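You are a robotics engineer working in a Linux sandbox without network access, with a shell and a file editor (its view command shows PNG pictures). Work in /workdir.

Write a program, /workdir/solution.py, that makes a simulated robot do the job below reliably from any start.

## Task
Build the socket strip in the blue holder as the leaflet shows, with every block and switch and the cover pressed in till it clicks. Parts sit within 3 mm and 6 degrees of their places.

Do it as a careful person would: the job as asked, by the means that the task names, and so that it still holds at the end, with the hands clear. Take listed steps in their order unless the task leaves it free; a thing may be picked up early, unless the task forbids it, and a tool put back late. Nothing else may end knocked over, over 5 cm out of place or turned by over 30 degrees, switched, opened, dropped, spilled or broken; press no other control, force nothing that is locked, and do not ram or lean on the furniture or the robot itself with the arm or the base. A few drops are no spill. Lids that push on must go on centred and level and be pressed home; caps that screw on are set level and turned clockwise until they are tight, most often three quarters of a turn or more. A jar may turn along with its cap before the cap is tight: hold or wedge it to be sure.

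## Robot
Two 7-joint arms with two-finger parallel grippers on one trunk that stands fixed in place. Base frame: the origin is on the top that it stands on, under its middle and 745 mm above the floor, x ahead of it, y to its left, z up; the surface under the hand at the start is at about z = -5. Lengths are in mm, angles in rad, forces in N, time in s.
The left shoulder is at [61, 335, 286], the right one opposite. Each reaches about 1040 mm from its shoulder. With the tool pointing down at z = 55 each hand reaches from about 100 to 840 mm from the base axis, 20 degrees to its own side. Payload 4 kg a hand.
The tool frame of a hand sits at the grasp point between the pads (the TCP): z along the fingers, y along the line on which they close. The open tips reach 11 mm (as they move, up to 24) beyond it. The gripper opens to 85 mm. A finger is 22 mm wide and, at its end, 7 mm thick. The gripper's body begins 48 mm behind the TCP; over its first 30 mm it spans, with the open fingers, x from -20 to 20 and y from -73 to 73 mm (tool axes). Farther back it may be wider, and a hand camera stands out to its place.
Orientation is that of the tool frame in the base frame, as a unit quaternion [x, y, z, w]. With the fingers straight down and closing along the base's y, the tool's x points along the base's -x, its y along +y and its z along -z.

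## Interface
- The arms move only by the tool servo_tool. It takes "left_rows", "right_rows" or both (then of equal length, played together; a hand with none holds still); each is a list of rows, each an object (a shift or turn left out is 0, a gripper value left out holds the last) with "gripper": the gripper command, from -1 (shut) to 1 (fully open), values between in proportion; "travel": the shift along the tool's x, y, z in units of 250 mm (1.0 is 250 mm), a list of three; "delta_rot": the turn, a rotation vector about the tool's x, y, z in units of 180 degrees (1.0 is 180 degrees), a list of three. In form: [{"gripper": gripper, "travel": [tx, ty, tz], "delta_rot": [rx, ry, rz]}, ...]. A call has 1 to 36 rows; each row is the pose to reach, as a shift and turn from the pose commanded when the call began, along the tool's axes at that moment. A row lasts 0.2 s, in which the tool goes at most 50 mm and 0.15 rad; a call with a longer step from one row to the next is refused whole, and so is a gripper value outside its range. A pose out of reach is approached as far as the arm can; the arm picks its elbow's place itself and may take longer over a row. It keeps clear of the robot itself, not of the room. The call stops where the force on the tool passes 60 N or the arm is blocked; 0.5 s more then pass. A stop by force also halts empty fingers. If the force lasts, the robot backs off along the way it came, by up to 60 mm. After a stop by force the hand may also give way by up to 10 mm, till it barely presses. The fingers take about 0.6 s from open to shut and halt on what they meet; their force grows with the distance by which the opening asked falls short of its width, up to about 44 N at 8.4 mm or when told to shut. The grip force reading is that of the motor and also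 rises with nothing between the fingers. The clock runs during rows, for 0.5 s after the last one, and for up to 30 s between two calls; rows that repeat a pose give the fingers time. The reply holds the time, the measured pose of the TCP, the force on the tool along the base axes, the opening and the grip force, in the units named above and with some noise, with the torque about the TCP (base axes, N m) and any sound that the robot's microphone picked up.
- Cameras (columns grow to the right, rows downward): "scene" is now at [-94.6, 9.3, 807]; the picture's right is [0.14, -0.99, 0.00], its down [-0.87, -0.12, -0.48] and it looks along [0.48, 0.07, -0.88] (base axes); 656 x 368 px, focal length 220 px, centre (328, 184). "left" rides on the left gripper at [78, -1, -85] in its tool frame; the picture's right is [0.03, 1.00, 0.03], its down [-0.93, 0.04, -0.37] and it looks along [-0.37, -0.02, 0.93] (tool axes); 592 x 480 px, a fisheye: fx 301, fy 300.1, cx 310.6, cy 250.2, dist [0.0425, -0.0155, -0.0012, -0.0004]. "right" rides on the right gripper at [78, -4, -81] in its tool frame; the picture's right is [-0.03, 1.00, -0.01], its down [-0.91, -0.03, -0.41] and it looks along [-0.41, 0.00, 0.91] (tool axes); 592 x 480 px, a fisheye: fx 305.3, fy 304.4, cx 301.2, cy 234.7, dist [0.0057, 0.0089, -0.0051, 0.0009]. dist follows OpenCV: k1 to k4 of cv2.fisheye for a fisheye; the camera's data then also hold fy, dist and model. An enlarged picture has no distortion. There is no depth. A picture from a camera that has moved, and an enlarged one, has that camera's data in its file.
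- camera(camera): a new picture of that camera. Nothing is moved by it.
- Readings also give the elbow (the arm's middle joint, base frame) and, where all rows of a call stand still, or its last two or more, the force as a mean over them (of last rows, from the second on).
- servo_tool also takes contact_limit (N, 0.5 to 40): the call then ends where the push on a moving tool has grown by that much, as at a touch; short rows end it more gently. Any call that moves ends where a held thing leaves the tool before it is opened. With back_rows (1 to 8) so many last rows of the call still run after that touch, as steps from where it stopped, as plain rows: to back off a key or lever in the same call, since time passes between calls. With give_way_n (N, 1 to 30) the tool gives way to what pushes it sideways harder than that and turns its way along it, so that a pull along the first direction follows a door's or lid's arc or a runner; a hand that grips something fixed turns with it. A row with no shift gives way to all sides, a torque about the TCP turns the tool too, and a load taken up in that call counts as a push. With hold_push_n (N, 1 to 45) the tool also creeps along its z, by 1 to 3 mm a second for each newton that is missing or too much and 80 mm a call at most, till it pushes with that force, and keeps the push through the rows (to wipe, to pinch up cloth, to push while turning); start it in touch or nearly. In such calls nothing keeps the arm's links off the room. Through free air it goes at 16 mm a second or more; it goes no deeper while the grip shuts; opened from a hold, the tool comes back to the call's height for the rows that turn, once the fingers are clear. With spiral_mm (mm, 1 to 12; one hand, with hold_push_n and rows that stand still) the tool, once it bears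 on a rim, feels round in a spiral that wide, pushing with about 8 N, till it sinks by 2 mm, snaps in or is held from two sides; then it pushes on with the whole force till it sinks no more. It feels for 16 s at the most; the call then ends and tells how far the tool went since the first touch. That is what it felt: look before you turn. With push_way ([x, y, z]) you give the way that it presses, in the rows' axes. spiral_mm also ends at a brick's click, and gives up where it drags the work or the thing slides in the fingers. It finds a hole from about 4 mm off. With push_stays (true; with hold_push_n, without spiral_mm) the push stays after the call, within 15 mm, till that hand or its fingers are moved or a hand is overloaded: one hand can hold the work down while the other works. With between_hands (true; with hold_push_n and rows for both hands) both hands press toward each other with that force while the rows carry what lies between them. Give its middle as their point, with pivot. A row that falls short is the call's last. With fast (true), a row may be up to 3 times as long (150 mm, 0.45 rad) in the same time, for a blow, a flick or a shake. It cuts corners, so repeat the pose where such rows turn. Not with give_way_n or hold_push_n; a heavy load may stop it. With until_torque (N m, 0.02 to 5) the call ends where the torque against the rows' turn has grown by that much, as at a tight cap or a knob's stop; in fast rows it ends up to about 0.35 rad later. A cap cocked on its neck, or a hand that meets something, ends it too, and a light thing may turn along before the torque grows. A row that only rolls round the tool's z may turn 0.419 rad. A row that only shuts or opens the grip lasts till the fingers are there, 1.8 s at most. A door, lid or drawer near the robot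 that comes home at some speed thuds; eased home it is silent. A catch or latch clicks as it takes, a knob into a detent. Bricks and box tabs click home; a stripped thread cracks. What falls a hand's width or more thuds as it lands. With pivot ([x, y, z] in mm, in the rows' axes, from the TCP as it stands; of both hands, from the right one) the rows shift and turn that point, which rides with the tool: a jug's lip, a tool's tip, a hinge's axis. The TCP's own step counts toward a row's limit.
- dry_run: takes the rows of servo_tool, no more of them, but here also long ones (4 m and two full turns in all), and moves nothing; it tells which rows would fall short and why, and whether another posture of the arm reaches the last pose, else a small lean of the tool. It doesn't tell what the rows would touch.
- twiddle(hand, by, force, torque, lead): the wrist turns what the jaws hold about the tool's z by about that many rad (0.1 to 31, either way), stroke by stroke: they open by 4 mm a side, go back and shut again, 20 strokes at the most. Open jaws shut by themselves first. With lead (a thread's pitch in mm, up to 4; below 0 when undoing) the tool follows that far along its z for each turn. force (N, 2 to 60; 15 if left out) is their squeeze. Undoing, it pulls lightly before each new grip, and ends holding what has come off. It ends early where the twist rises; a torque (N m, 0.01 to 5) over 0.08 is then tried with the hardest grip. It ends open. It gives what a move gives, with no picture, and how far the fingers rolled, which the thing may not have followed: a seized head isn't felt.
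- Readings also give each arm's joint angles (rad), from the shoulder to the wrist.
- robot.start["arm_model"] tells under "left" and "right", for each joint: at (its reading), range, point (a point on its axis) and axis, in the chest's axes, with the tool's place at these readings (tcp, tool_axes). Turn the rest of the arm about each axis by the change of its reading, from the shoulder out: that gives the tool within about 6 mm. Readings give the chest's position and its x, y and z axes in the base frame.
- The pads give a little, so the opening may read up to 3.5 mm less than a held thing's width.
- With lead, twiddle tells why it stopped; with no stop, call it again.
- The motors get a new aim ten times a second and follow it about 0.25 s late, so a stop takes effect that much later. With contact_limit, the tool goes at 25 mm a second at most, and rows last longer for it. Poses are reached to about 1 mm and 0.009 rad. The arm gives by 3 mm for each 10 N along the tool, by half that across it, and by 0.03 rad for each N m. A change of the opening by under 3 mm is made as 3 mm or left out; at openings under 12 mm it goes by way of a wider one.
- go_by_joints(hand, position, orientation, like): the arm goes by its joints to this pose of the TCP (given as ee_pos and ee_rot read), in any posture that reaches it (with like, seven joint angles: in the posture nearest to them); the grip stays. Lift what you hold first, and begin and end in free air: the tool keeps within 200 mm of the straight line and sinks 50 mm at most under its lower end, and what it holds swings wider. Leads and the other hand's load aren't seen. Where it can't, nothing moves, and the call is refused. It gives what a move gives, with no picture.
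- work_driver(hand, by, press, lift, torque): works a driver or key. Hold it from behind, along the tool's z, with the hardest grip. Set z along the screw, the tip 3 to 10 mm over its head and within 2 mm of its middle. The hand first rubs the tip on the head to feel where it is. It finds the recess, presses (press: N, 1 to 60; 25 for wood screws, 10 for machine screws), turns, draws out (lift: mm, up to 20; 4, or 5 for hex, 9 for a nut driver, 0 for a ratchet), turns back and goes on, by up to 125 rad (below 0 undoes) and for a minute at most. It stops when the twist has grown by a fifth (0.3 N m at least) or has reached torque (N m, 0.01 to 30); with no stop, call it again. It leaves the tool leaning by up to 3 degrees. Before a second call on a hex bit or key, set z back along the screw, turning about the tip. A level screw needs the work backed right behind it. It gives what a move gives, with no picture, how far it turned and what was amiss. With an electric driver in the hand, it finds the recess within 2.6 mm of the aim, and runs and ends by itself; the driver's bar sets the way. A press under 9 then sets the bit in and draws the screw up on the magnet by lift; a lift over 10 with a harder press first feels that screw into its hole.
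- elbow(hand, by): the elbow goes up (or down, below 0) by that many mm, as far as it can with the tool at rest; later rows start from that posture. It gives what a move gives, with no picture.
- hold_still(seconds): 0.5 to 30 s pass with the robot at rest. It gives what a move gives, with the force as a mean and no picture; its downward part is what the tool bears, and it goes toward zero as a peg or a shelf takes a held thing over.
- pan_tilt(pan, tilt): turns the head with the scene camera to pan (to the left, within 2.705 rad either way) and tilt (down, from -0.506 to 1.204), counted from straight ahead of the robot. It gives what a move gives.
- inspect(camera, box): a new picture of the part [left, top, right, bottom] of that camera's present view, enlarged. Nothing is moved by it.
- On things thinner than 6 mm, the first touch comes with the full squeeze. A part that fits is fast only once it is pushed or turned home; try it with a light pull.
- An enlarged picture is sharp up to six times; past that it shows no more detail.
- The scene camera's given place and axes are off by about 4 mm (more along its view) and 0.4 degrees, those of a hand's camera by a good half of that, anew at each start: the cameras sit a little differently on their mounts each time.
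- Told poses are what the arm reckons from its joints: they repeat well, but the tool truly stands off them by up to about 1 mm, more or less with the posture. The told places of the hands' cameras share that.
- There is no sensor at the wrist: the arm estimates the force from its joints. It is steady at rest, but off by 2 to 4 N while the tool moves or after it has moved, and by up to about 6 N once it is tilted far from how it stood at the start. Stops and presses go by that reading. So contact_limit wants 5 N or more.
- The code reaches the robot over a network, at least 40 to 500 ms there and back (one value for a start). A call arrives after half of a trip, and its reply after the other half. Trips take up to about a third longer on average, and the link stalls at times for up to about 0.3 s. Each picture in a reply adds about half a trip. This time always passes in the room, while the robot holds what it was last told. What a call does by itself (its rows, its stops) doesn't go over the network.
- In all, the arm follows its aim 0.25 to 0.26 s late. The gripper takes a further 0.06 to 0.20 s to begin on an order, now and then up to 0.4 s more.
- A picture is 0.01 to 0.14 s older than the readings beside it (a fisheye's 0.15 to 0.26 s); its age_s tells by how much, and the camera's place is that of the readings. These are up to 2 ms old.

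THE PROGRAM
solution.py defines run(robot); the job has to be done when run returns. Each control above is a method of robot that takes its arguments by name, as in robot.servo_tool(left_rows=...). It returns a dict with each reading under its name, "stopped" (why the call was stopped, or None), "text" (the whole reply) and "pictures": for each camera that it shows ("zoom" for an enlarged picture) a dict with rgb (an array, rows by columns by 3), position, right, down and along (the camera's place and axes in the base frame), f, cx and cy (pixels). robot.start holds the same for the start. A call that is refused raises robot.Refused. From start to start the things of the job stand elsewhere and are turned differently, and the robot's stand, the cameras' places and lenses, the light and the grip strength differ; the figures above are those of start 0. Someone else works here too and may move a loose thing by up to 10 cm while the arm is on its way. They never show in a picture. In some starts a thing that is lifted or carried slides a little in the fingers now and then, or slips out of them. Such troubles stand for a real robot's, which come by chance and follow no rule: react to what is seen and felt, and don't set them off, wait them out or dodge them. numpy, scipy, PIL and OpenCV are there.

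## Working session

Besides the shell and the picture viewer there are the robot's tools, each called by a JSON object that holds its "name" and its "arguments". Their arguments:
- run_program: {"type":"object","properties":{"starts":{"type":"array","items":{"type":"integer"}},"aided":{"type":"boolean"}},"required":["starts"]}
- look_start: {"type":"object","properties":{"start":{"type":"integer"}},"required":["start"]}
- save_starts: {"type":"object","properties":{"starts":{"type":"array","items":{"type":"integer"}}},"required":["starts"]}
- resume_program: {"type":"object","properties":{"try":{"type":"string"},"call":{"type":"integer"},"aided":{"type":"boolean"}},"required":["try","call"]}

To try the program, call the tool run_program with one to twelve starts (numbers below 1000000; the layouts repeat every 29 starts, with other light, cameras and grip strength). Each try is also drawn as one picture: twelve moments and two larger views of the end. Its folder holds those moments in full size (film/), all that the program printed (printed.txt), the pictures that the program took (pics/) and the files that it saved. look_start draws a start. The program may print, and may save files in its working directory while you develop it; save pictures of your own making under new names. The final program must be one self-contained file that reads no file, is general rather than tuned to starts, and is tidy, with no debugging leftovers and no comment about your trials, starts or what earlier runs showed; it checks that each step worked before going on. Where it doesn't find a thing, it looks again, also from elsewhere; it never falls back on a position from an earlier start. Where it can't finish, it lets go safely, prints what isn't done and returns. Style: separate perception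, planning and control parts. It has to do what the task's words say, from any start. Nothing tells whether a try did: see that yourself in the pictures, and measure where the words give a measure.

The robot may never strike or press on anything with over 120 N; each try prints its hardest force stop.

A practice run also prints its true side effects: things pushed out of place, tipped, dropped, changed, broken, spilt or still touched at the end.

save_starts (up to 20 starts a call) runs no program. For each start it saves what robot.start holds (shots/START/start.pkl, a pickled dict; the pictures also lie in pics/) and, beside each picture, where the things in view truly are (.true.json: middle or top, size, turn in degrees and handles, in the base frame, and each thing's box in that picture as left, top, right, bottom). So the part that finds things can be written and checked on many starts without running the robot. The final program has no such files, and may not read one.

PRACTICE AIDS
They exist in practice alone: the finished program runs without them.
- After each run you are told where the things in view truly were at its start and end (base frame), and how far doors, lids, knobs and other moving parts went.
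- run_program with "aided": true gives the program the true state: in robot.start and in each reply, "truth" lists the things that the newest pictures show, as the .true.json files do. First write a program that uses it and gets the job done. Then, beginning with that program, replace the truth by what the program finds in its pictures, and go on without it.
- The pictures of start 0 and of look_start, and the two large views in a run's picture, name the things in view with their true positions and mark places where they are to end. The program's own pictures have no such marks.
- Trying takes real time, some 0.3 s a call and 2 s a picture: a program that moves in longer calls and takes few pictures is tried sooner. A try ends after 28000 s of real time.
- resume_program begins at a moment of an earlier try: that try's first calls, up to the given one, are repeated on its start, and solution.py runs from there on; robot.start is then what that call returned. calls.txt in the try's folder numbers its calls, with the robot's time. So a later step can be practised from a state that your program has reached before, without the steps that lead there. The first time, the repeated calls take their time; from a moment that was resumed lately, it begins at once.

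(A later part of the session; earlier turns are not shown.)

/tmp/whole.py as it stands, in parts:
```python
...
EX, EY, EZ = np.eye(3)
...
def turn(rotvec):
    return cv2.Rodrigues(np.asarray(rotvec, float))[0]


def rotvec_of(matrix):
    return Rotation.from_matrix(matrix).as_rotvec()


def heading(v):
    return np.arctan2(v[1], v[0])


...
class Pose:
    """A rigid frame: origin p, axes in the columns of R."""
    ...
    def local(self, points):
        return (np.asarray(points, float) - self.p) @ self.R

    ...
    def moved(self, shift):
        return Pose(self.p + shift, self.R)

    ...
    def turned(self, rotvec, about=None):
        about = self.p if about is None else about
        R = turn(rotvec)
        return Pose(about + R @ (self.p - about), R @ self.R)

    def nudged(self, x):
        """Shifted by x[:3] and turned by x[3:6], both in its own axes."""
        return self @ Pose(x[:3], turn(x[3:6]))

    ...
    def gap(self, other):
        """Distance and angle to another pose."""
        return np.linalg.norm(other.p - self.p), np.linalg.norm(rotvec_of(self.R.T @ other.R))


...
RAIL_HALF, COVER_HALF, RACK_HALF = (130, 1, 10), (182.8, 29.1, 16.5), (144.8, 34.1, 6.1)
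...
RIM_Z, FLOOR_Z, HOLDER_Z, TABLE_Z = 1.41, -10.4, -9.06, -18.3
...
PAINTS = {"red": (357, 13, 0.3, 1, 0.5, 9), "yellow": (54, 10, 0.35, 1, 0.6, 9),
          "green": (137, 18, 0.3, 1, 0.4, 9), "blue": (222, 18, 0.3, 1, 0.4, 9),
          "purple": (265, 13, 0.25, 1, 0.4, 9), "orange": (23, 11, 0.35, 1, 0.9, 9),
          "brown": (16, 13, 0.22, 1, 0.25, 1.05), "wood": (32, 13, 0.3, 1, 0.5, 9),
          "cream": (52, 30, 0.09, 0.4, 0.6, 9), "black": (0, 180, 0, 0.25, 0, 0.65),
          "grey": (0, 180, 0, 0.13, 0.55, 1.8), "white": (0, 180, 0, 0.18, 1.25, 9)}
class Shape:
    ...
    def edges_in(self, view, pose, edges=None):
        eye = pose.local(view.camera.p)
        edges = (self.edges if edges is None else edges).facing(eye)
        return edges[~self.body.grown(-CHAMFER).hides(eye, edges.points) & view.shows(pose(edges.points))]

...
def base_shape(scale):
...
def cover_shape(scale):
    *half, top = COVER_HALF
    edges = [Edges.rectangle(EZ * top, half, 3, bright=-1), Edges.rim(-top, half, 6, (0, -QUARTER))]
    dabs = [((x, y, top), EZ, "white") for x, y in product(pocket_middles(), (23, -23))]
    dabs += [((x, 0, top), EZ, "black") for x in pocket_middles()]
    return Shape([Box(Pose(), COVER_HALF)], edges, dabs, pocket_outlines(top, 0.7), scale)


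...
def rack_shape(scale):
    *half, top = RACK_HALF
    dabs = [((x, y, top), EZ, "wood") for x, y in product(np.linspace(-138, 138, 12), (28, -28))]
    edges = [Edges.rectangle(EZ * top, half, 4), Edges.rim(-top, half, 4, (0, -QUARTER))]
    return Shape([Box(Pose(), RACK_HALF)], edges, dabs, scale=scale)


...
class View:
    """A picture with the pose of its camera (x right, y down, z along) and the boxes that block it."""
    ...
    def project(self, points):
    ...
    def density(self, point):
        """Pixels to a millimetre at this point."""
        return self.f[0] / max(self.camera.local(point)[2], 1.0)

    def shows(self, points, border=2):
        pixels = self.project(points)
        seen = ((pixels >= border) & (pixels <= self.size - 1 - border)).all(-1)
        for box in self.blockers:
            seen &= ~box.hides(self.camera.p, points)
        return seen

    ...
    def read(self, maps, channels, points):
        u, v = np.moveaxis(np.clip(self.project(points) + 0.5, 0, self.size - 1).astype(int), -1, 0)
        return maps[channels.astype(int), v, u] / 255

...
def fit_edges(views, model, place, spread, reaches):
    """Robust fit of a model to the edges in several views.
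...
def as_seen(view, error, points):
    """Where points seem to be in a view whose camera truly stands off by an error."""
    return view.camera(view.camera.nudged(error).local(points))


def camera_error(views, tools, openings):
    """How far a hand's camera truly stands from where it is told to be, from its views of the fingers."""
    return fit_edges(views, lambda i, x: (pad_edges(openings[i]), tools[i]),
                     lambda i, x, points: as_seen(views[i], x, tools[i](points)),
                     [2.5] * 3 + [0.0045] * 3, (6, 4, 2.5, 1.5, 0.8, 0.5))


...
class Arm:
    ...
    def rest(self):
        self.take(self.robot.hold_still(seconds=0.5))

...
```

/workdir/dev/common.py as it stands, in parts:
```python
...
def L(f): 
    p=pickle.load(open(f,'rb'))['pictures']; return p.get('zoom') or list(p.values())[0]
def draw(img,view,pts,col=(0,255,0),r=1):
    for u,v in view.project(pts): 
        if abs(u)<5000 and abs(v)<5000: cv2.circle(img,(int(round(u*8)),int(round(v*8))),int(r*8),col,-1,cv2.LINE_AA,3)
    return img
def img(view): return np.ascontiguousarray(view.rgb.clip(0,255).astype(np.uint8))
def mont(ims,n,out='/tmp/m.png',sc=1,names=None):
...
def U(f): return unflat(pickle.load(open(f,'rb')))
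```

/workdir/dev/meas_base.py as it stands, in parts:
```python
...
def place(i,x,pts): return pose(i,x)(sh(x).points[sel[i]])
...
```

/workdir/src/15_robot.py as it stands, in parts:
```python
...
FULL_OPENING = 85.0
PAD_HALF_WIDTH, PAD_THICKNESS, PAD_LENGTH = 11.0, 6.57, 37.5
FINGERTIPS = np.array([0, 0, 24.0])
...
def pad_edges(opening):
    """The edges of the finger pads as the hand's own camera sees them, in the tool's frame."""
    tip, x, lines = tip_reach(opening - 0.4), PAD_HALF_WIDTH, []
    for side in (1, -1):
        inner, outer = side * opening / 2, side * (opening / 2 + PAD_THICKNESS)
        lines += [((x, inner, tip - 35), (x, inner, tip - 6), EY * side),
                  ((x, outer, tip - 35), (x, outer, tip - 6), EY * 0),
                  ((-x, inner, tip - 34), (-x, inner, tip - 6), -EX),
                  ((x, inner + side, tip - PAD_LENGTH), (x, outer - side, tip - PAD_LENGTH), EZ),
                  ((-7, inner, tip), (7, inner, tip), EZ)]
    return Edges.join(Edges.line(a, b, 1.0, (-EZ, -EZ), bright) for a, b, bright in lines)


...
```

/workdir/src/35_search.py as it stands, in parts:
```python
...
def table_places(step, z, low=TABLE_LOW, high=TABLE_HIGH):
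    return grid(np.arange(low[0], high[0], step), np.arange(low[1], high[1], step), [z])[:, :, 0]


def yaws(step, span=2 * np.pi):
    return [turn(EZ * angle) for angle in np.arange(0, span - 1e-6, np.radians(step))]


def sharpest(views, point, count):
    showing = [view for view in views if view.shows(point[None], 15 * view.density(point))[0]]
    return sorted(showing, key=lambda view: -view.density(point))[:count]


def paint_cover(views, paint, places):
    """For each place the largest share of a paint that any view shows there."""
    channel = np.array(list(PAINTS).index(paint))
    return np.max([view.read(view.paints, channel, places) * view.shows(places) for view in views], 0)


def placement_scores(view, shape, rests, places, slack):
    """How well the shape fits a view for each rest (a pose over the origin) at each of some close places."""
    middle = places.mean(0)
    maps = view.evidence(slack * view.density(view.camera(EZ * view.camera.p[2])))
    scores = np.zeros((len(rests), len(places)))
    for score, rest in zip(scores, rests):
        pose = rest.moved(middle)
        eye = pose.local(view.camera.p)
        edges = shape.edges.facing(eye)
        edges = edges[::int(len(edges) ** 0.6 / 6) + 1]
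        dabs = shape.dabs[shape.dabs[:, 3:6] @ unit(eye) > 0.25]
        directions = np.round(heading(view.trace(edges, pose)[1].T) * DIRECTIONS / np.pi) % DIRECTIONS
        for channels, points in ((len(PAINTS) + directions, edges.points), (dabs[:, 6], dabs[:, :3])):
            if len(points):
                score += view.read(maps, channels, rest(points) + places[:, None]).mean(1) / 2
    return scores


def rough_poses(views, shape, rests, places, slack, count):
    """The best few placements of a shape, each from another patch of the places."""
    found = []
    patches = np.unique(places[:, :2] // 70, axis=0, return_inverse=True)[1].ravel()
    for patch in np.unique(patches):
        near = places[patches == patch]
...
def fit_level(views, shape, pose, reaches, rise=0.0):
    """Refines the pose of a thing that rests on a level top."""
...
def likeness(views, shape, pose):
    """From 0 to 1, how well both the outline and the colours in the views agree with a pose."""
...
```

View /tmp/m.png

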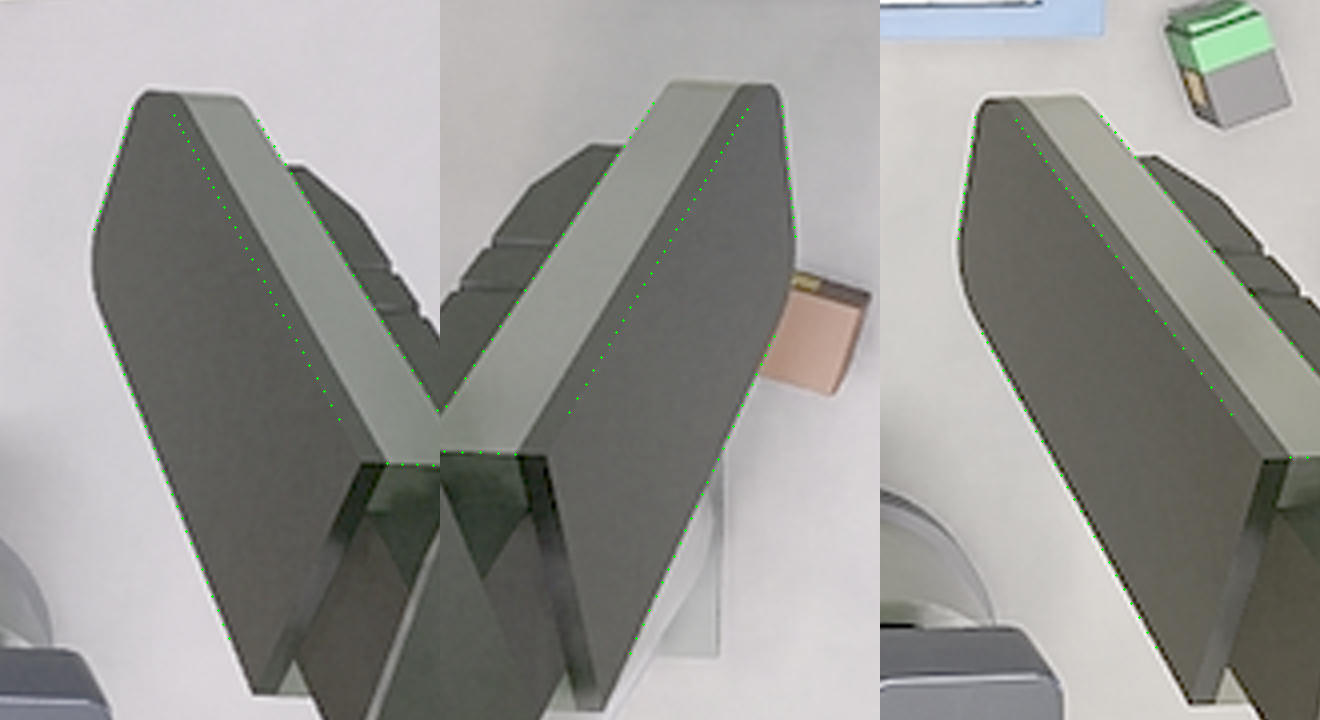

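```bash
cd /workdir && python - <<'E'
import re
p='src/15_robot.py'; s=open(p).read()
s=s.replace("PAD_HALF_WIDTH, PAD_THICKNESS, PAD_LENGTH = 11.0, 6.57, 37.5","PAD_HALF_WIDTH, PAD_THICKNESS, PAD_LENGTH, PAD_RUBBER = 11.0, 6.57, 37.5, 1.41")
s=s.replace("""        inner, outer = side * opening / 2, side * (opening / 2 + PAD_THICKNESS)
        lines += [((x, inner, tip - 35), (x, inner, tip - 6), EY * side),""","""        inner, seam, outer = side * (opening / 2 + np.array([0, PAD_RUBBER, PAD_THICKNESS]))
        lines += [((x, seam, tip - 35), (x, seam, tip - 6), EY * side),""")
open(p,'w').write(s)
E
cat >> src/35_search.py <<'E'
def best_fit(views, shape, poses, reaches):
    """The likeness and pose of the best among some rough poses, after each is refined."""
    fits = [(0.0, None)]
    for pose in poses:
        chosen = sharpest(views, pose.p, 5)
        pose = fit_level(chosen, shape, pose, reaches)[0]
        fits.append((likeness(chosen, shape, pose), pose))
    return max(fits, key=lambda fit: fit[0])


def painted_places(views, paint, z, blur, share, step=6.0):
    """The places round which a paint is at least a share as common as where it is commonest."""
    places = table_places(step, z)
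    cover = cv2.GaussianBlur(paint_cover(views, paint, places), (0, 0), blur / step)
    return places[cover >= share * cover.max()]


def both_ways(poses):
    return [pose.turned(EZ * angle) for pose in poses for angle in (0, np.pi)]


def rough_base(views):
    """Likeness, pose and scale of the base in its blue holder."""
    fits = []
    for scale in (0.92, 0.97, 1.02, 1.07):
        shape = base_shape(scale)
        places = painted_places(views, "blue", NOMINAL_TABLE_Z - TABLE_Z * scale, 70, 0.8)
        poses = both_ways(rough_poses(views, shape, yaws(3, np.pi), places, 6, 1))
        fits.append((*best_fit(views, shape, poses, (10, 6, 4, 3)), scale))
    return max(fits, key=lambda fit: fit[0])


def fit_base(views, pose, scale):
    """Refines the pose and scale of the base, and moves each view's camera to agree with it."""
    sources, shape = sorted({view.source for view in views}), base_shape(scale)
    spread = [10, 10, 10, 0.05, 0.03]
    for source in sources:
        spread += [4.0] * 3 + [0.007] * 3 if source == "scene" else [0.4] * 3 + [0.003] * 3

    def posed(x):
        return pose.turned(EZ * x[3]).moved(x[:3])

    def error(view, x):
        return x[5:].reshape(-1, 6)[sources.index(view.source)]

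    x, share = fit_edges(views, lambda i, x: (shape.edges_in(views[i], posed(x)), posed(x)),
                         lambda i, x, points: as_seen(views[i], error(views[i], x), posed(x)(points * (1 + x[4]))),
                         spread, (8, 6, 4, 3, 2, 1.5, 1))
    for view in views:
        view.camera = view.camera.nudged(error(view, x))
    return share, posed(x), scale * (1 + x[4])


E
sed -i 's/^TABLE_LOW, TABLE_HIGH = .*/&\nNOMINAL_TABLE_Z = -5.0/' src/35_search.py
cat >> dev/common.py <<'E'
def S(s):
    d=U(f'/workdir/data/s{s}.pkl')
    for h in('left','right'):
        v,tool,op,mount=d['cal'][h]; x,sh=camera_error([v],[tool],[op])
        for w in d['views']:
            if w.source==h: w.camera=w.camera.nudged(x)
    th={(t['name'],tuple(t['centre'])):t for t in d['truth']}
    return d['views'],list(th.values())
def pmap(f,xs):
    import multiprocessing as mp
    cv2.setNumThreads(1)
    with mp.get_context('fork').Pool(2) as p: return p.map(f,xs,1)
E
cat > /tmp/a.py <<'E'
exec(open('/workdir/dev/common.py').read())
def f(s):
    views,tr=S(s); t=time.time()
    l,pose,sc=rough_base(views); t1=time.time(); c0=[v.camera for v in views]
    sh,p2,s2=fit_base(views,pose,sc)
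    cov=[t for t in tr if 'cover' in t['name']][0]; 
    print(s,round(l,2),pose.p,sc,'->',round(sh,2),p2.p,round(np.degrees(heading(p2.R[:,0])),2),round(s2,4),'true',round(cov['size'][0]/365.6,4),'tz',round(p2.p[2]+TABLE_Z*s2,2),np.mean([t['foot_top_z'][0] for t in tr if 'rail' not in t['name']]).round(1),round(t1-t,1),round(time.time()-t1,1),np.array([np.degrees(c0[i].gap(views[i].camera)[1]) for i in(0,4,8)]),flush=True)
pmap(f,range(12))
E
OMP_NUM_THREADS=1 OPENBLAS_NUM_THREADS=1 python /tmp/a.py
```

```text
multiprocessing.pool.RemoteTraceback: 
"""
Traceback (most recent call last):
  File "/tmp/a.py", line 4, in f
    l,pose,sc=rough_base(views); t1=time.time(); c0=[v.camera for v in views]
              ~~~~~~~~~~^^^^^^^
  File "/tmp/whole.py", line 781, in rough_base
    poses = both_ways(rough_poses(views, shape, yaws(3, np.pi), places, 6, 1))
                      ~~~~~~~~~~~^^^^^^^^^^^^^^^^^^^^^^^^^^^^^^^^^^^^^^^^^^^^
  File "/tmp/whole.py", line 725, in rough_poses
    scores = np.mean([placement_scores(view, shape, rests, near, slack) for view in chosen], 0)
                      ~~~~~~~~~~~~~~~~^^^^^^^^^^^^^^^^^^^^^^^^^^^^^^^^^
  File "/tmp/whole.py", line 705, in placement_scores
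    pose = rest.moved(middle)
           ^^^^^^^^^^
AttributeError: 'numpy.ndarray' object has no attribute 'moved'
"""

The above exception was the direct cause of the following exception:

Traceback (most recent call last):
  File "/tmp/a.py", line 8, in <module>
    pmap(f,range(12))
    ~~~~^^^^^^^^^^^^^
  File "<string>", line 60, in pmap
AttributeError: 'numpy.ndarray' object has no attribute 'moved'
```

```bash
cd /workdir && python - <<'E'
p='src/35_search.py'; s=open(p).read()
s=s.replace("""def yaws(step, span=2 * np.pi):
    return [turn(EZ * angle) for angle in np.arange(0, span - 1e-6, np.radians(step))]""","""def yaws(step, span=360, rest=Pose()):
    \"\"\"A pose turned about the vertical in steps of some degrees.\"\"\"
    return [rest.turned(EZ * angle) for angle in np.radians(np.arange(-span / 2, span / 2, step))]""").replace("yaws(3, np.pi)","yaws(3, 180)")
open(p,'w').write(s)
E
sed -i '1i import os; os.environ["OMP_NUM_THREADS"]=os.environ["OPENBLAS_NUM_THREADS"]="1"' dev/common.py; python /tmp/a.py
```

```text
1 0.25 [187.3  330.26  12.75] 0.97 -> 0.23 [186.01 335.94  12.34] 92.82 0.9645 true 1.0257 tz -5.31 -7.0 7.3 0.5 [0.47 0.59 0.26]
0 0.53 [267.46 378.93  11.84] 0.92 -> 0.89 [271.27 383.19  10.23] -92.28 0.9379 true 0.9382 tz -6.93 -5.0 8.6 0.5 [0.6  0.11 0.42]
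2 0.36 [255.6  356.45  11.84] 0.92 -> 0.52 [256.14 356.89   7.99] -94.79 0.9135 true 1.0257 tz -8.73 -9.0 9.1 0.6 [0.35 0.26 1.95]
3 0.42 [276.67 360.2   11.84] 0.92 -> 0.4 [274.87 357.75  14.97] 89.91 0.937 true 1.0257 tz -2.18 0.0 8.5 0.5 [0.45 0.7  0.65]
4 0.7 [247.57 270.13  13.67] 1.02 -> 0.89 [244.34 268.79  12.52] -86.2 1.0025 true 1.0038 tz -5.83 -5.0 9.2 0.6 [0.25 0.17 0.99]
5 0.71 [266.25 114.26  13.67] 1.02 -> 0.93 [262.17 111.69   8.32] -91.98 1.0271 true 1.0257 tz -10.47 -9.0 12.4 0.7 [0.11 0.3  1.01]
6 0.47 [187.84 219.74  13.67] 1.02 -> 0.56 [186.74 218.76   9.5 ] 95.13 1.0042 true 1.0038 tz -8.88 -8.0 8.0 0.6 [0.19 0.18 0.42]
7 0.83 [248.44 167.78  11.84] 0.92 -> 0.92 [246.6  170.44  13.5 ] -92.85 0.9376 true 0.9382 tz -3.65 -2.0 11.8 0.7 [0.15 0.25 0.71]
8 0.7 [227.56 255.07  11.84] 0.92 -> 0.87 [227.08 254.96   9.77] -94.03 0.9466 true 0.9464 tz -7.55 -6.0 9.8 0.6 [0.26 0.14 0.42]
9 0.77 [237.12 237.93  14.58] 1.07 -> 0.92 [236.66 231.65  10.26] -83.93 1.0286 true 1.0257 tz -8.57 -7.0 8.6 0.6 [0.28 0.29 0.63]
10 0.81 [284.33 384.47  11.84] 0.92 -> 0.84 [284.81 384.82   5.94] -95.1 0.9345 true 0.9327 tz -11.16 -9.0 9.1 0.5 [0.22 0.12 0.51]
11 0.78 [268.94 181.65  13.67] 1.02 -> 0.91 [268.95 181.11   9.62] -93.61 1.0129 true 1.012 tz -8.92 -8.0 11.6 0.7 [0.09 0.4  0.72]
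```

```bash
cd /workdir && cat > /tmp/a.py <<'E'
exec(open('/workdir/dev/common.py').read())
def f(s):
    views,tr=S(s); pl=table_places(6,13); c=paint_cover(views,'blue',pl); b=cv2.GaussianBlur(c,(0,0),70/6)
    ch=np.array(list(PAINTS).index('blue')); sh=np.array([v.shows(pl) for v in views]); m=(np.array([v.read(v.paints,ch,pl) for v in views])*sh).sum(0)/np.maximum(sh.sum(0),1)
    return (255*np.dstack([c,m,b>.8*b.max()])).astype(np.uint8)[::-1,::-1]
mont(pmap(f,[0,1,2,3,6,9]),3,sc=2)
E
python /tmp/a.py
```

```text
(no output)
```

View /tmp/m.png

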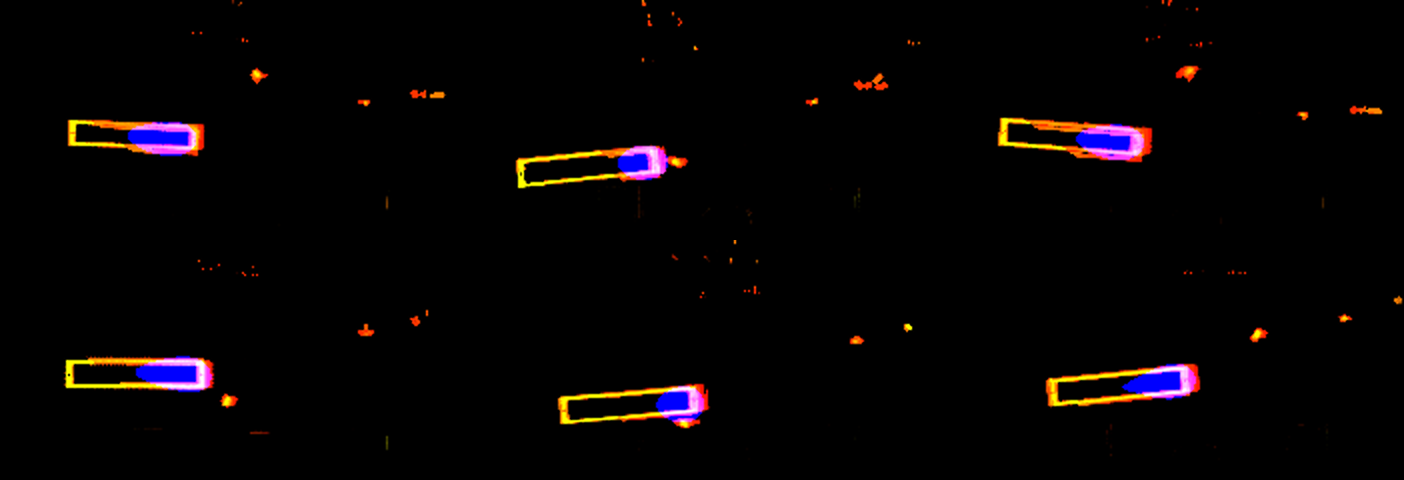

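```bash
cd /workdir && python - <<'E'
p='src/35_search.py'; s=open(p).read()
a=s.index('def paint_cover'); b=s.index('def placement_scores')
s=s[:a]+'''def paint_cover(views, paint, places):
    """For each place the share of a paint (given by its number) in the views that show the place."""
    seen = np.array([view.shows(places) for view in views])
    shares = np.array([view.read(view.paints, np.array(paint), places) for view in views])
    return ((shares * seen).sum(0) / (seen.sum(0) + 0.5)).astype(np.float32)


def paint_peaks(views, shape, z, count):
    """The few poses at the height z in which the paints on top of a long, flat thing fit best."""
    step, margin = 4.0, 60
    places = table_places(step, z)
    covers = {paint: np.pad(cv2.GaussianBlur(paint_cover(views, paint, places + EZ * shape.dabs[0, 2]), (0, 0), 0.6),
                            margin) for paint in set(shape.dabs[:, 6])}
    (rows, columns), peaks = places.shape[:2], []
    for rest in yaws(2):
        corners = np.round(rest(shape.dabs[:, :3])[:, :2] / step).astype(int) + margin
        score = sum(covers[paint][i:i + rows, j:j + columns] for (i, j), paint in zip(corners, shape.dabs[:, 6]))
        for _ in range(count):
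            i, j = np.unravel_index(score.argmax(), score.shape)
            peaks.append((score[i, j], rest.moved(places[i, j])))
            score[max(i - 4, 0):i + 5, max(j - 4, 0):j + 5] = 0
    chosen = []
    for _, pose in sorted(peaks, key=lambda peak: -peak[0]):
        if len(chosen) < count and all(np.greater(pose.gap(other), (16, 0.2)).any() for other in chosen):
            chosen.append(pose)
    return chosen


'''+s[b:]
a=s.index('def painted_places'); b=s.index('def fit_base')
s=s[:a]+'''def find_flat(views, shape, z, count=6):
    """Likeness and pose of a long, flat thing whose origin is at the height z."""
    return best_fit(views, shape, paint_peaks(views, shape, z, count), (8, 6, 4, 3, 2, 1.5))


def rough_base(views):
    """Likeness, pose and scale of the base in its blue holder."""
    return max(((*find_flat(views, base_shape(scale), NOMINAL_TABLE_Z - TABLE_Z * scale, 2), scale)
                for scale in (0.9, 0.94, 0.98, 1.02, 1.06, 1.1)), key=lambda fit: fit[0])


'''+s[b:]
open(p,'w').write(s)
E
cat > /tmp/a.py <<'E'
exec(open('/workdir/dev/common.py').read())
def f(s):
    views,tr=S(s); t=time.time()
    l,pose,sc=rough_base(views); t1=time.time(); c0=[v.camera for v in views]
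    sh,p2,s2=fit_base(views,pose,sc); tz=p2.p[2]+TABLE_Z*s2
    cov=[t for t in tr if 'cover' in t['name']][0]; rails=np.mean([t['centre'] for t in tr if 'rail' in t['name']],0)
    lc,pc=find_flat(views,cover_shape(s2),tz+COVER_HALF[2]*s2); lr,pr=find_flat(views,rack_shape(s2),tz+RACK_HALF[2]*s2)
    print(s,round(l,2),sc,'->',round(sh,2),p2.p,round(np.degrees(heading(p2.R[:,0])),2),round(s2,4),'true',round(cov['size'][0]/365.6,4),'tz',round(tz,2),np.mean([t['foot_top_z'][0] for t in tr if 'rail' not in t['name']]).round(1),round(t1-t,1),'cover',round(lc,2),pc.p-cov['centre'],round(np.degrees(heading(pc.R[:,0]))-cov['yaw'],1),'rack',round(lr,2),pr.p-rails,flush=True)
pmap(f,range(12))
E
python /tmp/a.py
```

```text
1 0.81 0.98 -> 0.86 [174.99 423.97   7.5 ] -83.92 1.0321 true 1.0257 tz -11.38 -7.0 12.5 cover 0.64 [ 2.29  3.39 -4.35] -0.2 rack 0.82 [  1.25   6.28 -13.09]
0 0.63 0.94 -> 0.93 [272.02 383.11  10.32] -92.28 0.938 true 0.9382 tz -6.84 -5.0 13.3 cover 0.98 [ 0.93  0.17 -1.37] -0.4 rack 0.97 [ 1.26  0.41 -9.12]
2 0.62 1.02 -> 0.76 [265.6  381.54   8.08] -94.71 1.0273 true 1.0257 tz -10.72 -9.0 13.0 cover 0.54 [ 1.33  0.74 -1.77] -0.5 rack 0.58 [ 0.08 -6.86 -9.45]
3 0.52 1.02 -> 0.74 [271.24 374.03  19.91] -90.26 1.0201 true 1.0257 tz 1.24 0.0 13.2 cover 0.45 [-4.62 -1.22  2.07] 0.4 rack 0.85 [-3.55 -1.18 -6.54]
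4 0.69 1.02 -> 0.74 [244.48 268.78  12.55] -86.19 1.0025 true 1.0038 tz -5.79 -5.0 13.2 cover 0.79 [-1.83 -0.56 -0.25] 0.3 rack 0.92 [-1.62 -0.29 -8.68]
5 0.69 1.02 -> 0.93 [262.16 111.69   8.32] -91.98 1.0271 true 1.0257 tz -10.47 -9.0 13.2 cover 0.97 [-0.69 -1.25 -1.52] 0.0 rack 0.96 [-0.5  -0.42 -9.21]
6 0.86 1.02 -> 0.89 [180.11 296.62   9.57] -84.84 1.0032 true 1.0038 tz -8.79 -8.0 12.6 cover 0.97 [-0.58 -0.38 -1.23] -0.4 rack 0.97 [-0.17  0.19 -8.67]
7 0.88 0.94 -> 0.92 [246.58 170.43  13.51] -92.85 0.9376 true 0.9382 tz -3.65 -2.0 13.1 cover 0.96 [-0.28 -0.28 -2.18] 0.2 rack 0.97 [-0.15  0.01 -8.93]
8 0.68 0.94 -> 0.83 [227.09 254.93   9.78] -94.03 0.9466 true 0.9464 tz -7.54 -6.0 13.1 cover 0.9 [-0.97  0.19 -1.92] -0.2 rack 0.92 [-0.73 -0.31 -8.76]
9 0.95 1.02 -> 0.92 [236.65 231.68  10.25] -83.93 1.0286 true 1.0257 tz -8.57 -7.0 13.2 cover 0.93 [-0.23  0.28 -1.6 ] -0.5 rack 0.97 [-0.41  0.46 -9.3 ]
10 0.83 0.94 -> 0.94 [284.67 384.71   5.93] -95.1 0.9346 true 0.9327 tz -11.17 -9.0 12.8 cover 0.96 [ 1.19  0.75 -1.75] -0.2 rack 0.97 [ 1.38  0.67 -9.47]
11 0.78 1.02 -> 0.91 [268.95 181.11   9.62] -93.61 1.0129 true 1.012 tz -8.92 -8.0 12.9 cover 0.97 [-0.79 -0.15 -1.2 ] -0.3 rack 0.97 [-0.78 -0.23 -9.74]
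```

```bash
cd /workdir && cat > /tmp/a.py <<'E'
exec(open('/workdir/dev/common.py').read())
def f(s):
    views,tr=S(s); t=time.time()
    l,pose,sc=rough_base(views); t1=time.time(); c0=[v.camera for v in views]
    sh,p2,s2=fit_base(views,pose,sc); tz=p2.p[2]+TABLE_Z*s2
    print(s,[ (c0[i].local(views[i].camera.p),np.degrees(rotvec_of(c0[i].R.T@views[i].camera.R))) for i in(0,4,8)])
    shp=base_shape(s2); ims=[]
    for i in (5,6,7,10):
        v=views[i]; im=draw(img(v),v,p2(shp.edges_in(v,p2).points),r=.3); c=np.clip(v.project(p2.p),(200,70),v.size-(200,70)).astype(int); ims.append(im[c[1]-70:c[1]+70,c[0]-200:c[0]+200])
    return ims
mont(sum(pmap(f,[1,2,3]),[]),3,sc=1.2)
E
python /tmp/a.py
```

```text
2 [(array([ 0.47, -0.06,  0.54]), array([-0.2 , -0.13,  0.15])), (array([-1.  , -0.28,  0.83]), array([0.01, 0.01, 0.02])), (array([ 3.66, -3.71, -6.5 ]), array([-0.51,  0.02,  0.16]))]
1 [(array([-0.04, -0.11,  0.02]), array([0.27, 0.14, 0.03])), (array([-1.01, -0.02,  0.03]), array([ 0.16,  0.07, -0.15])), (array([-1.28, -5.83,  0.38]), array([ 0.37, -0.26, -2.73]))]
3 [(array([-1.55,  1.16,  1.43]), array([-0.02, -0.16, -0.06])), (array([ 1.17, -1.5 ,  1.45]), array([-0.35, -0.07, -0.02])), (array([  2.51,   5.89, -17.27]), array([ 0.22,  0.15, -0.02]))]
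```

View /tmp/m.png

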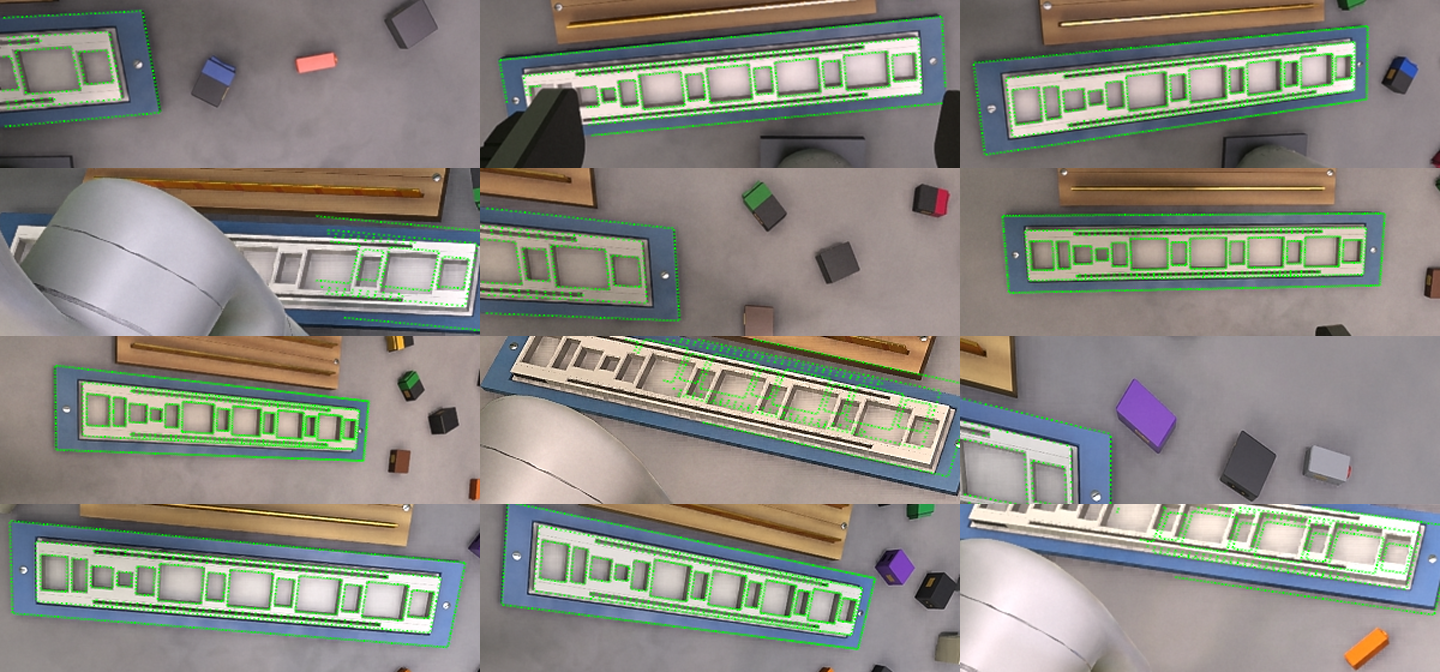

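```bash
cd /workdir && sed -i "s/    return d\['views'\],list(th.values())/    return d['views'][:8],list(th.values())/" dev/common.py && cat > /tmp/a.py <<'E'
exec(open('/workdir/dev/common.py').read())
def f(s):
    views,tr=S(s); t=time.time()
    l,pose,sc=rough_base(views); t1=time.time(); c0=[v.camera for v in views]
    sh,p2,s2=fit_base(views,pose,sc); tz=p2.p[2]+TABLE_Z*s2
    cov=[t for t in tr if 'cover' in t['name']][0]; rails=np.mean([t['centre'] for t in tr if 'rail' in t['name']],0)
    lc,pc=find_flat(views,cover_shape(s2),tz+COVER_HALF[2]*s2); lr,pr=find_flat(views,rack_shape(s2),tz+RACK_HALF[2]*s2)
    pc=fit_level(views,cover_shape(s2),pc,(3,2,1.5),5)[0]
    print(s,round(l,2),sc,'->',round(sh,2),p2.p,round(np.degrees(heading(p2.R[:,0])),2),round(s2,4),'true',round(cov['size'][0]/365.6,4),'tz',round(tz,2),np.mean([t['foot_top_z'][0] for t in tr if 'rail' not in t['name']]).round(1),round(t1-t,1),'cover',round(lc,2),pc.p-cov['centre'],round(np.degrees(heading(pc.R[:,0]))-cov['yaw'],1),'rack',round(lr,2),pr.p-rails,flush=True)
    if s==0:
        pl=table_places(4,5); n=sum(v.shows(pl,10).astype(int) for v in views); cv2.imwrite('/tmp/m.png',cv2.resize(cv2.applyColorMap((n*42).astype(np.uint8)[::-1,::-1],cv2.COLORMAP_JET),None,fx=2,fy=2,interpolation=0))
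pmap(f,range(12))
E
python /tmp/a.py
```

```text
1 0.87 1.02 -> 0.94 [175.09 423.98   7.5 ] -83.91 1.0321 true 1.0257 tz -11.39 -7.0 9.5 cover 0.96 [ 2.06  3.7  -2.25] -0.2 rack 0.97 [  1.72   2.77 -13.09]
0 0.93 0.94 -> 0.91 [272.18 383.13  10.33] -92.28 0.938 true 0.9382 tz -6.83 -5.0 9.4 cover 0.98 [ 0.86  0.25 -0.12] -0.3 rack 0.97 [ 1.38  0.19 -9.11]
2 0.89 1.02 -> 0.9 [265.59 381.52   8.1 ] -94.71 1.0273 true 1.0257 tz -10.7 -9.0 9.5 cover 0.94 [ 1.03  0.84 -0.74] -0.5 rack 0.97 [ 0.7   0.83 -9.43]
3 0.8 1.02 -> 0.93 [271.03 373.95  19.99] -90.27 1.0203 true 1.0257 tz 1.32 0.0 9.4 cover 0.98 [-4.67 -1.3   2.1 ] 0.5 rack 0.96 [-3.8  -1.39 -6.46]
4 0.9 1.02 -> 0.85 [244.4  268.8   12.54] -86.2 1.0025 true 1.0038 tz -5.81 -5.0 10.6 cover 0.94 [-2.09 -0.35  0.27] 0.3 rack 0.97 [-1.64 -0.16 -8.69]
5 0.82 1.02 -> 0.91 [262.2  111.7    8.34] -91.98 1.0271 true 1.0257 tz -10.46 -9.0 10.8 cover 0.95 [-0.68 -1.1  -0.59] 0.0 rack 0.95 [-0.51 -0.26 -9.19]
6 0.84 0.98 -> 0.87 [180.34 296.64   9.56] -84.84 1.0032 true 1.0038 tz -8.8 -8.0 9.6 cover 0.96 [ 0.07 -0.28  0.5 ] -0.4 rack 0.95 [-0.06  0.14 -8.68]
7 0.95 0.94 -> 0.9 [246.67 170.45  13.52] -92.85 0.9376 true 0.9382 tz -3.64 -2.0 10.9 cover 0.93 [-0.25 -0.18 -1.49] 0.2 rack 0.97 [-0.06  0.19 -8.92]
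8 0.94 0.94 -> 0.91 [227.13 254.92   9.78] -94.03 0.9466 true 0.9464 tz -7.54 -6.0 10.4 cover 0.97 [-1.15  0.2  -1.21] -0.3 rack 0.97 [-0.65 -0.22 -8.76]
9 0.92 1.02 -> 0.9 [236.65 231.68  10.26] -83.93 1.0286 true 1.0257 tz -8.56 -7.0 10.7 cover 0.92 [-0.56  0.1  -0.43] -0.5 rack 0.96 [-0.36 -0.28 -9.28]
10 0.86 0.94 -> 0.92 [284.85 384.74   5.93] -95.1 0.9345 true 0.9327 tz -11.17 -9.0 9.6 cover 0.96 [ 1.19  0.93 -0.58] -0.2 rack 0.96 [ 1.52  0.27 -9.47]
11 0.88 1.02 -> 0.87 [268.99 181.11   9.63] -93.61 1.013 true 1.012 tz -8.91 -8.0 10.5 cover 0.96 [-0.73 -0.05 -0.71] -0.3 rack 0.97 [-0.73 -0.44 -9.73]
```

View /tmp/m.png

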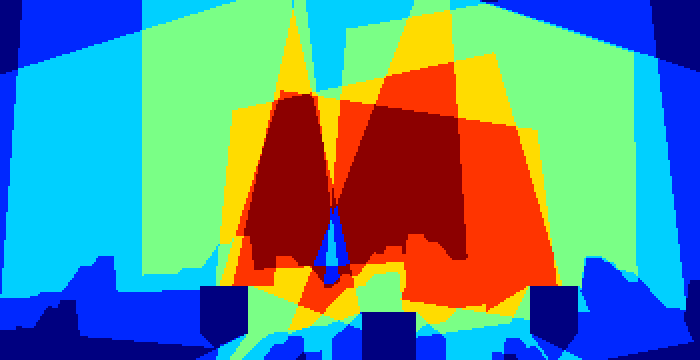

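```bash
cd /workdir && ls runs/00[5-9]_start0/*.pkl runs/010_start0/*.pkl runs/012_start0/*.pkl | tr '\n' ' '; sed -n 1,40p dev/meas_base.py | cut -c1-260
```

```text
runs/005_start0/charger0.pkl runs/005_start0/charger1.pkl runs/005_start0/charger2.pkl runs/005_start0/charger3.pkl runs/005_start0/fuse0.pkl runs/005_start0/fuse1.pkl runs/005_start0/fuse2.pkl runs/005_start0/fuse3.pkl runs/005_start0/outlet0.pkl runs/005_start0/outlet1.pkl runs/005_start0/outlet2.pkl runs/005_start0/outlet3.pkl runs/005_start0/overload0.pkl runs/005_start0/overload1.pkl runs/005_start0/red0.pkl runs/005_start0/red1.pkl runs/005_start0/red2.pkl runs/005_start0/red3.pkl runs/006_start0/closed.pkl runs/006_start0/covern0.pkl runs/006_start0/far0.pkl runs/006_start0/far1.pkl runs/006_start0/gripl0.pkl runs/006_start0/gripl1.pkl runs/006_start0/gripl2.pkl runs/006_start0/gripl3.pkl runs/006_start0/gripl4.pkl runs/006_start0/gripl5.pkl runs/006_start0/near0.pkl runs/006_start0/rail0.pkl runs/006_start0/rail1.pkl runs/006_start0/rail2.pkl runs/006_start0/rail3.pkl runs/006_start0/railn0.pkl runs/006_start0/rr.pkl runs/006_start0/top0.pkl runs/006_start0/top1.pkl runs/006_start0/top2.pkl runs/006_start0/top3.pkl runs/007_start0/closed.pkl runs/007_start0/cover0.pkl runs/007_start0/cover1.pkl runs/007_start0/cover2.pkl runs/007_start0/cover3.pkl runs/007_start0/grip0.pkl runs/007_start0/grip1.pkl runs/007_start0/grip2.pkl runs/007_start0/grip3.pkl runs/007_start0/grip4.pkl runs/007_start0/grip5.pkl runs/007_start0/gripl0.pkl runs/007_start0/gripl1.pkl runs/007_start0/gripl2.pkl runs/007_start0/gripl3.pkl runs/007_start0/gripl4.pkl runs/007_start0/gripl5.pkl runs/007_start0/lamp0.pkl runs/007_start0/lamp1.pkl runs/007_start0/mains0.pkl runs/007_start0/mains1.pkl runs/007_start0/rr.pkl runs/007_start0/top0.pkl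 runs/007_start0/top1.pkl runs/007_start0/top2.pkl runs/007_start0/top3.pkl runs/008_start0/fing0.pkl runs/008_start0/fing14.pkl runs/008_start0/fing25.pkl runs/008_start0/fing40.pkl runs/008_start0/fing55.pkl runs/008_start0/fing70.pkl runs/008_start0/fing85.pkl runs/008_start0/rail-1.pkl runs/008_start0/rail1.pkl runs/008_start0/raildone-1.pkl runs/008_start0/raildone1.pkl runs/008_start0/railheld-1.pkl runs/008_start0/railheld1.pkl runs/009_start0/chargerheld.pkl runs/009_start0/chargerstood.pkl runs/009_start0/chargerup.pkl runs/009_start0/raildone.pkl runs/010_start0/chargerdone.pkl runs/010_start0/chargerhover.pkl runs/010_start0/fusedone.pkl runs/010_start0/fusedone2.pkl runs/010_start0/fuseheld.pkl runs/010_start0/fusehover.pkl runs/010_start0/fusestood.pkl runs/010_start0/fuseup.pkl runs/012_start0/breaker0.pkl runs/012_start0/charger0.pkl runs/012_start0/lamp0.pkl runs/012_start0/lamp1.pkl runs/012_start0/yellow0.pkl runs/012_start0/yellow1.pkl exec(open('/workdir/dev/common.py').read())
fs=[f'runs/006_start0/{n}.pkl' for n in 'top0 top1 top2 top3 far0 far1 near0'.split()]+[f'runs/007_start0/top{i}.pkl' for i in range(4)]
views=[View(L(f)) for f in fs]
for v in views: v.camera=v.camera.nudged([-2.03,-1.29,-0.93,*np.radians([-.09,-.14,.05])])
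sz=[(22,30),(12,28),(18,18),(12,12)]+[(15,24),(38,32)]*4+[(20,24)]
P0=dict(s=(0.938,0.01),gap=(4.6,.2),mx=(1.45,.3),my=(1.45,.3),ix=(.3,.1),iz=(-1.1,.3),sc=(.7,.2),scz=(-.7,.3),dl=(179.8,.3),dw=(26,1),hl=(204.7,1),hw=(40.8,1),hz=(-9.2,2),sy=(22.2,.5),sw=(2.0,.3),sx=(0,.5),sl=(131.3,.5),fz=(-12,1),fm=(0.3,0.01),tz=(-18,.3))
names=list(P0); p0=np.array([P0[k][0] for k in names])
def shape(p):
    g=dict(zip(names,p)); E=[]; tot=sum(a for a,b in sz)+12*g['gap']; x=-tot/2
    def rect(c,h,n,b):
        e=Edges.rectangle((0,0,0),np.array(n,float),2,b); e.rows[:,0]=e.rows[:,0]*[h[0]/n[0],h[1]/n[1],1]+c; return e
    for a,b in sz:
        E.append(rect((x+a/2,0,0),(a/2+g['mx'],b/2+g['my']),(a//2,b//2),1))
        E.append(rect((x+a/2,0,g['iz']),(a/2+g['ix'],b/2+g['ix']),(a//2,b//2),1))
        for sg in(1,-1):
            n=unit([0,-sg,-0.25]); e=Edges.line((-5,0,0),(5,0,0),1,(n,n),(0,-sg,0)); e.rows[:,0]+=[x+a/2,sg*(b/2+g['fm']),g['fz']]; E.append(e)
        x+=a+g['gap']
    E.append(rect((0,0,0),(g['dl'],g['dw']),(100,20),-1)); E.append(rect((0,0,g['hz']),(g['hl'],g['hw']),(100,30),0))
    for sg in(1,-1):
        E.append(rect((g['sx'],sg*g['sy'],0),(g['sl'],g['sw']),(80,4),1)); E.append(rect((g['sx'],sg*g['sy'],g['scz']),(g['sl']-g['sc'],g['sw']-g['sc']),(80,4),1))
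        n=unit([0,sg,-0.3]); e=Edges.line((-190,0,0),(190,0,0),4,(n,n)); e.rows[:,0]+=[0,sg*g['hw'],g['tz']]; E.append(e)
    e=Edges.join(E); e.rows[:,0]*=g['s']; return e
base=Pose([271.3,382.8,11.9],turn(EZ*np.radians(-92.2)))
N=len(names); nv=len(views)
def err(i,x):
    c=views[i].camera; return c@(c.nudged(x[N+4:N+10]).nudged(x[N+10+6*i:N+16+6*i])).inverse()
def pose(i,x): return err(i,x)@base.nudged([*x[N:N+3],0,0,x[N+3]])
sel={}; cache={}
def sh(x):
    k=x[:N].tobytes()
    if k not in cache: cache[k]=shape(p0+x[:N])
    return cache[k]
def model(i,x):
    e=sh(x); P=pose(i,x); sel[i]=(np.maximum(*e.facing(P.local(views[i].camera.p)))>0)&views[i].shows(P(e.points)); return e[sel[i]],P
def place(i,x,pts): return pose(i,x)(sh(x).points[sel[i]])
sp=[P0[k][1] for k in names]+[3,3,3,.02]+[3,3,3,.004,.004,.004]+[.03,.03,.03,.0001,.0001,.0001]*nv
x,share=fit_edges(views,model,place,sp,[.6,.6,.5,.5,.4,.4,.3,.3])
print(share,{k:round(v,3) for k,v in zip(names,(p0+x[:N]).tolist())}); print(base.nudged([*x[N:N+3],0,0,x[N+3]]).p,x[N+4:N+7],np.degrees(x[N+7:N+10])); print(x[N+10:].reshape(-1,6)*[1,1,1,57,57,57])
mont([draw(img(views[i]),views[i],place(i,x,0),r=0.5)[150:560] for i in(4,5)],2,sc=1.5); print(np.degrees(x[N+3]))
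```

```bash
cd /workdir && cat > /tmp/a.py <<'E'
exec(open('/workdir/dev/common.py').read())
fs=[f'runs/006_start0/{n}.pkl' for n in 'top0 top1 top2 top3 far0 far1 near0'.split()]+[f'runs/007_start0/top{i}.pkl' for i in range(4)]+['runs/010_start0/fusedone2.pkl','runs/010_start0/fusehover.pkl']
views=[View(L(f)) for f in fs]
for v in views: v.camera=v.camera.nudged([-2.03,-1.29,-0.93,*np.radians([-.09,-.14,.05])])
base=Pose([271.36,382.82,11.81],turn(EZ*np.radians(-92.37))); sh=base_shape(.938); ims=[]
for f,v in zip(fs,views):
    p,s=fit_level([v],sh,base,(3,2,1.2,.8,.5),3); print(f[-14:],v.camera.p-base.p,round(v.density(base.p),1),p.p-base.p,round(np.degrees(heading(p.R[:,0]))+92.37,2),round(s,2))
    ims.append(draw(img(v),v,base(sh.edges_in(v,base).points),r=.6)[60:500])
mont([ims[i] for i in(4,5,11,12)],2,sc=1.2)
E
python /tmp/a.py
```

```text
tart0/top0.pkl [   2.86 -141.58  218.68] 4.8 [ 0.22 -0.12 -0.31] 0.06 0.9
tart0/top1.pkl [  4.36 -49.58 219.8 ] 4.8 [-0.36  0.44  0.1 ] 0.04 0.81
tart0/top2.pkl [  3.65  39.12 218.79] 4.7 [-0.18 -0.16 -0.66] -0.02 0.76
tart0/top3.pkl [  2.45 138.92 218.69] 4.7 [-0.08 -0.16 -0.53] 0.05 0.76
tart0/far0.pkl [ 129.81 -141.59  177.64] 4.8 [-0.6  -0.06  0.09] 0.19 0.75
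tart0/far1.pkl [129.3  139.52 179.85] 4.6 [ 0.18  0.3  -0.23] -0.04 0.77
art0/near0.pkl [-47.64  41.01 185.05] 7.4 [-0.1  -0.14  0.38] -0.02 0.63
tart0/top0.pkl [ 78.88 135.34 205.58] 4.8 [ 0.17  0.23 -0.05] 0.03 0.75
tart0/top1.pkl [ 79.08  34.54 205.68] 4.7 [ 0.07 -0.02  0.69] -0.08 0.71
tart0/top2.pkl [ 78.98 -55.36 205.19] 4.7 [-0.06 -0.25  0.35] -0.08 0.68
tart0/top3.pkl [  79.38 -144.86  204.99] 4.6 [ 0.19 -0.17 -0.12] 0.01 0.66
/fusedone2.pkl [  5.65 213.85 156.64] 3.5 [-0.37  0.29  1.15] 0.04 0.29
/fusehover.pkl [  6.15 214.55 136.64] 3.8 [-0.02  0.8  -0.02] -0.16 0.26
```

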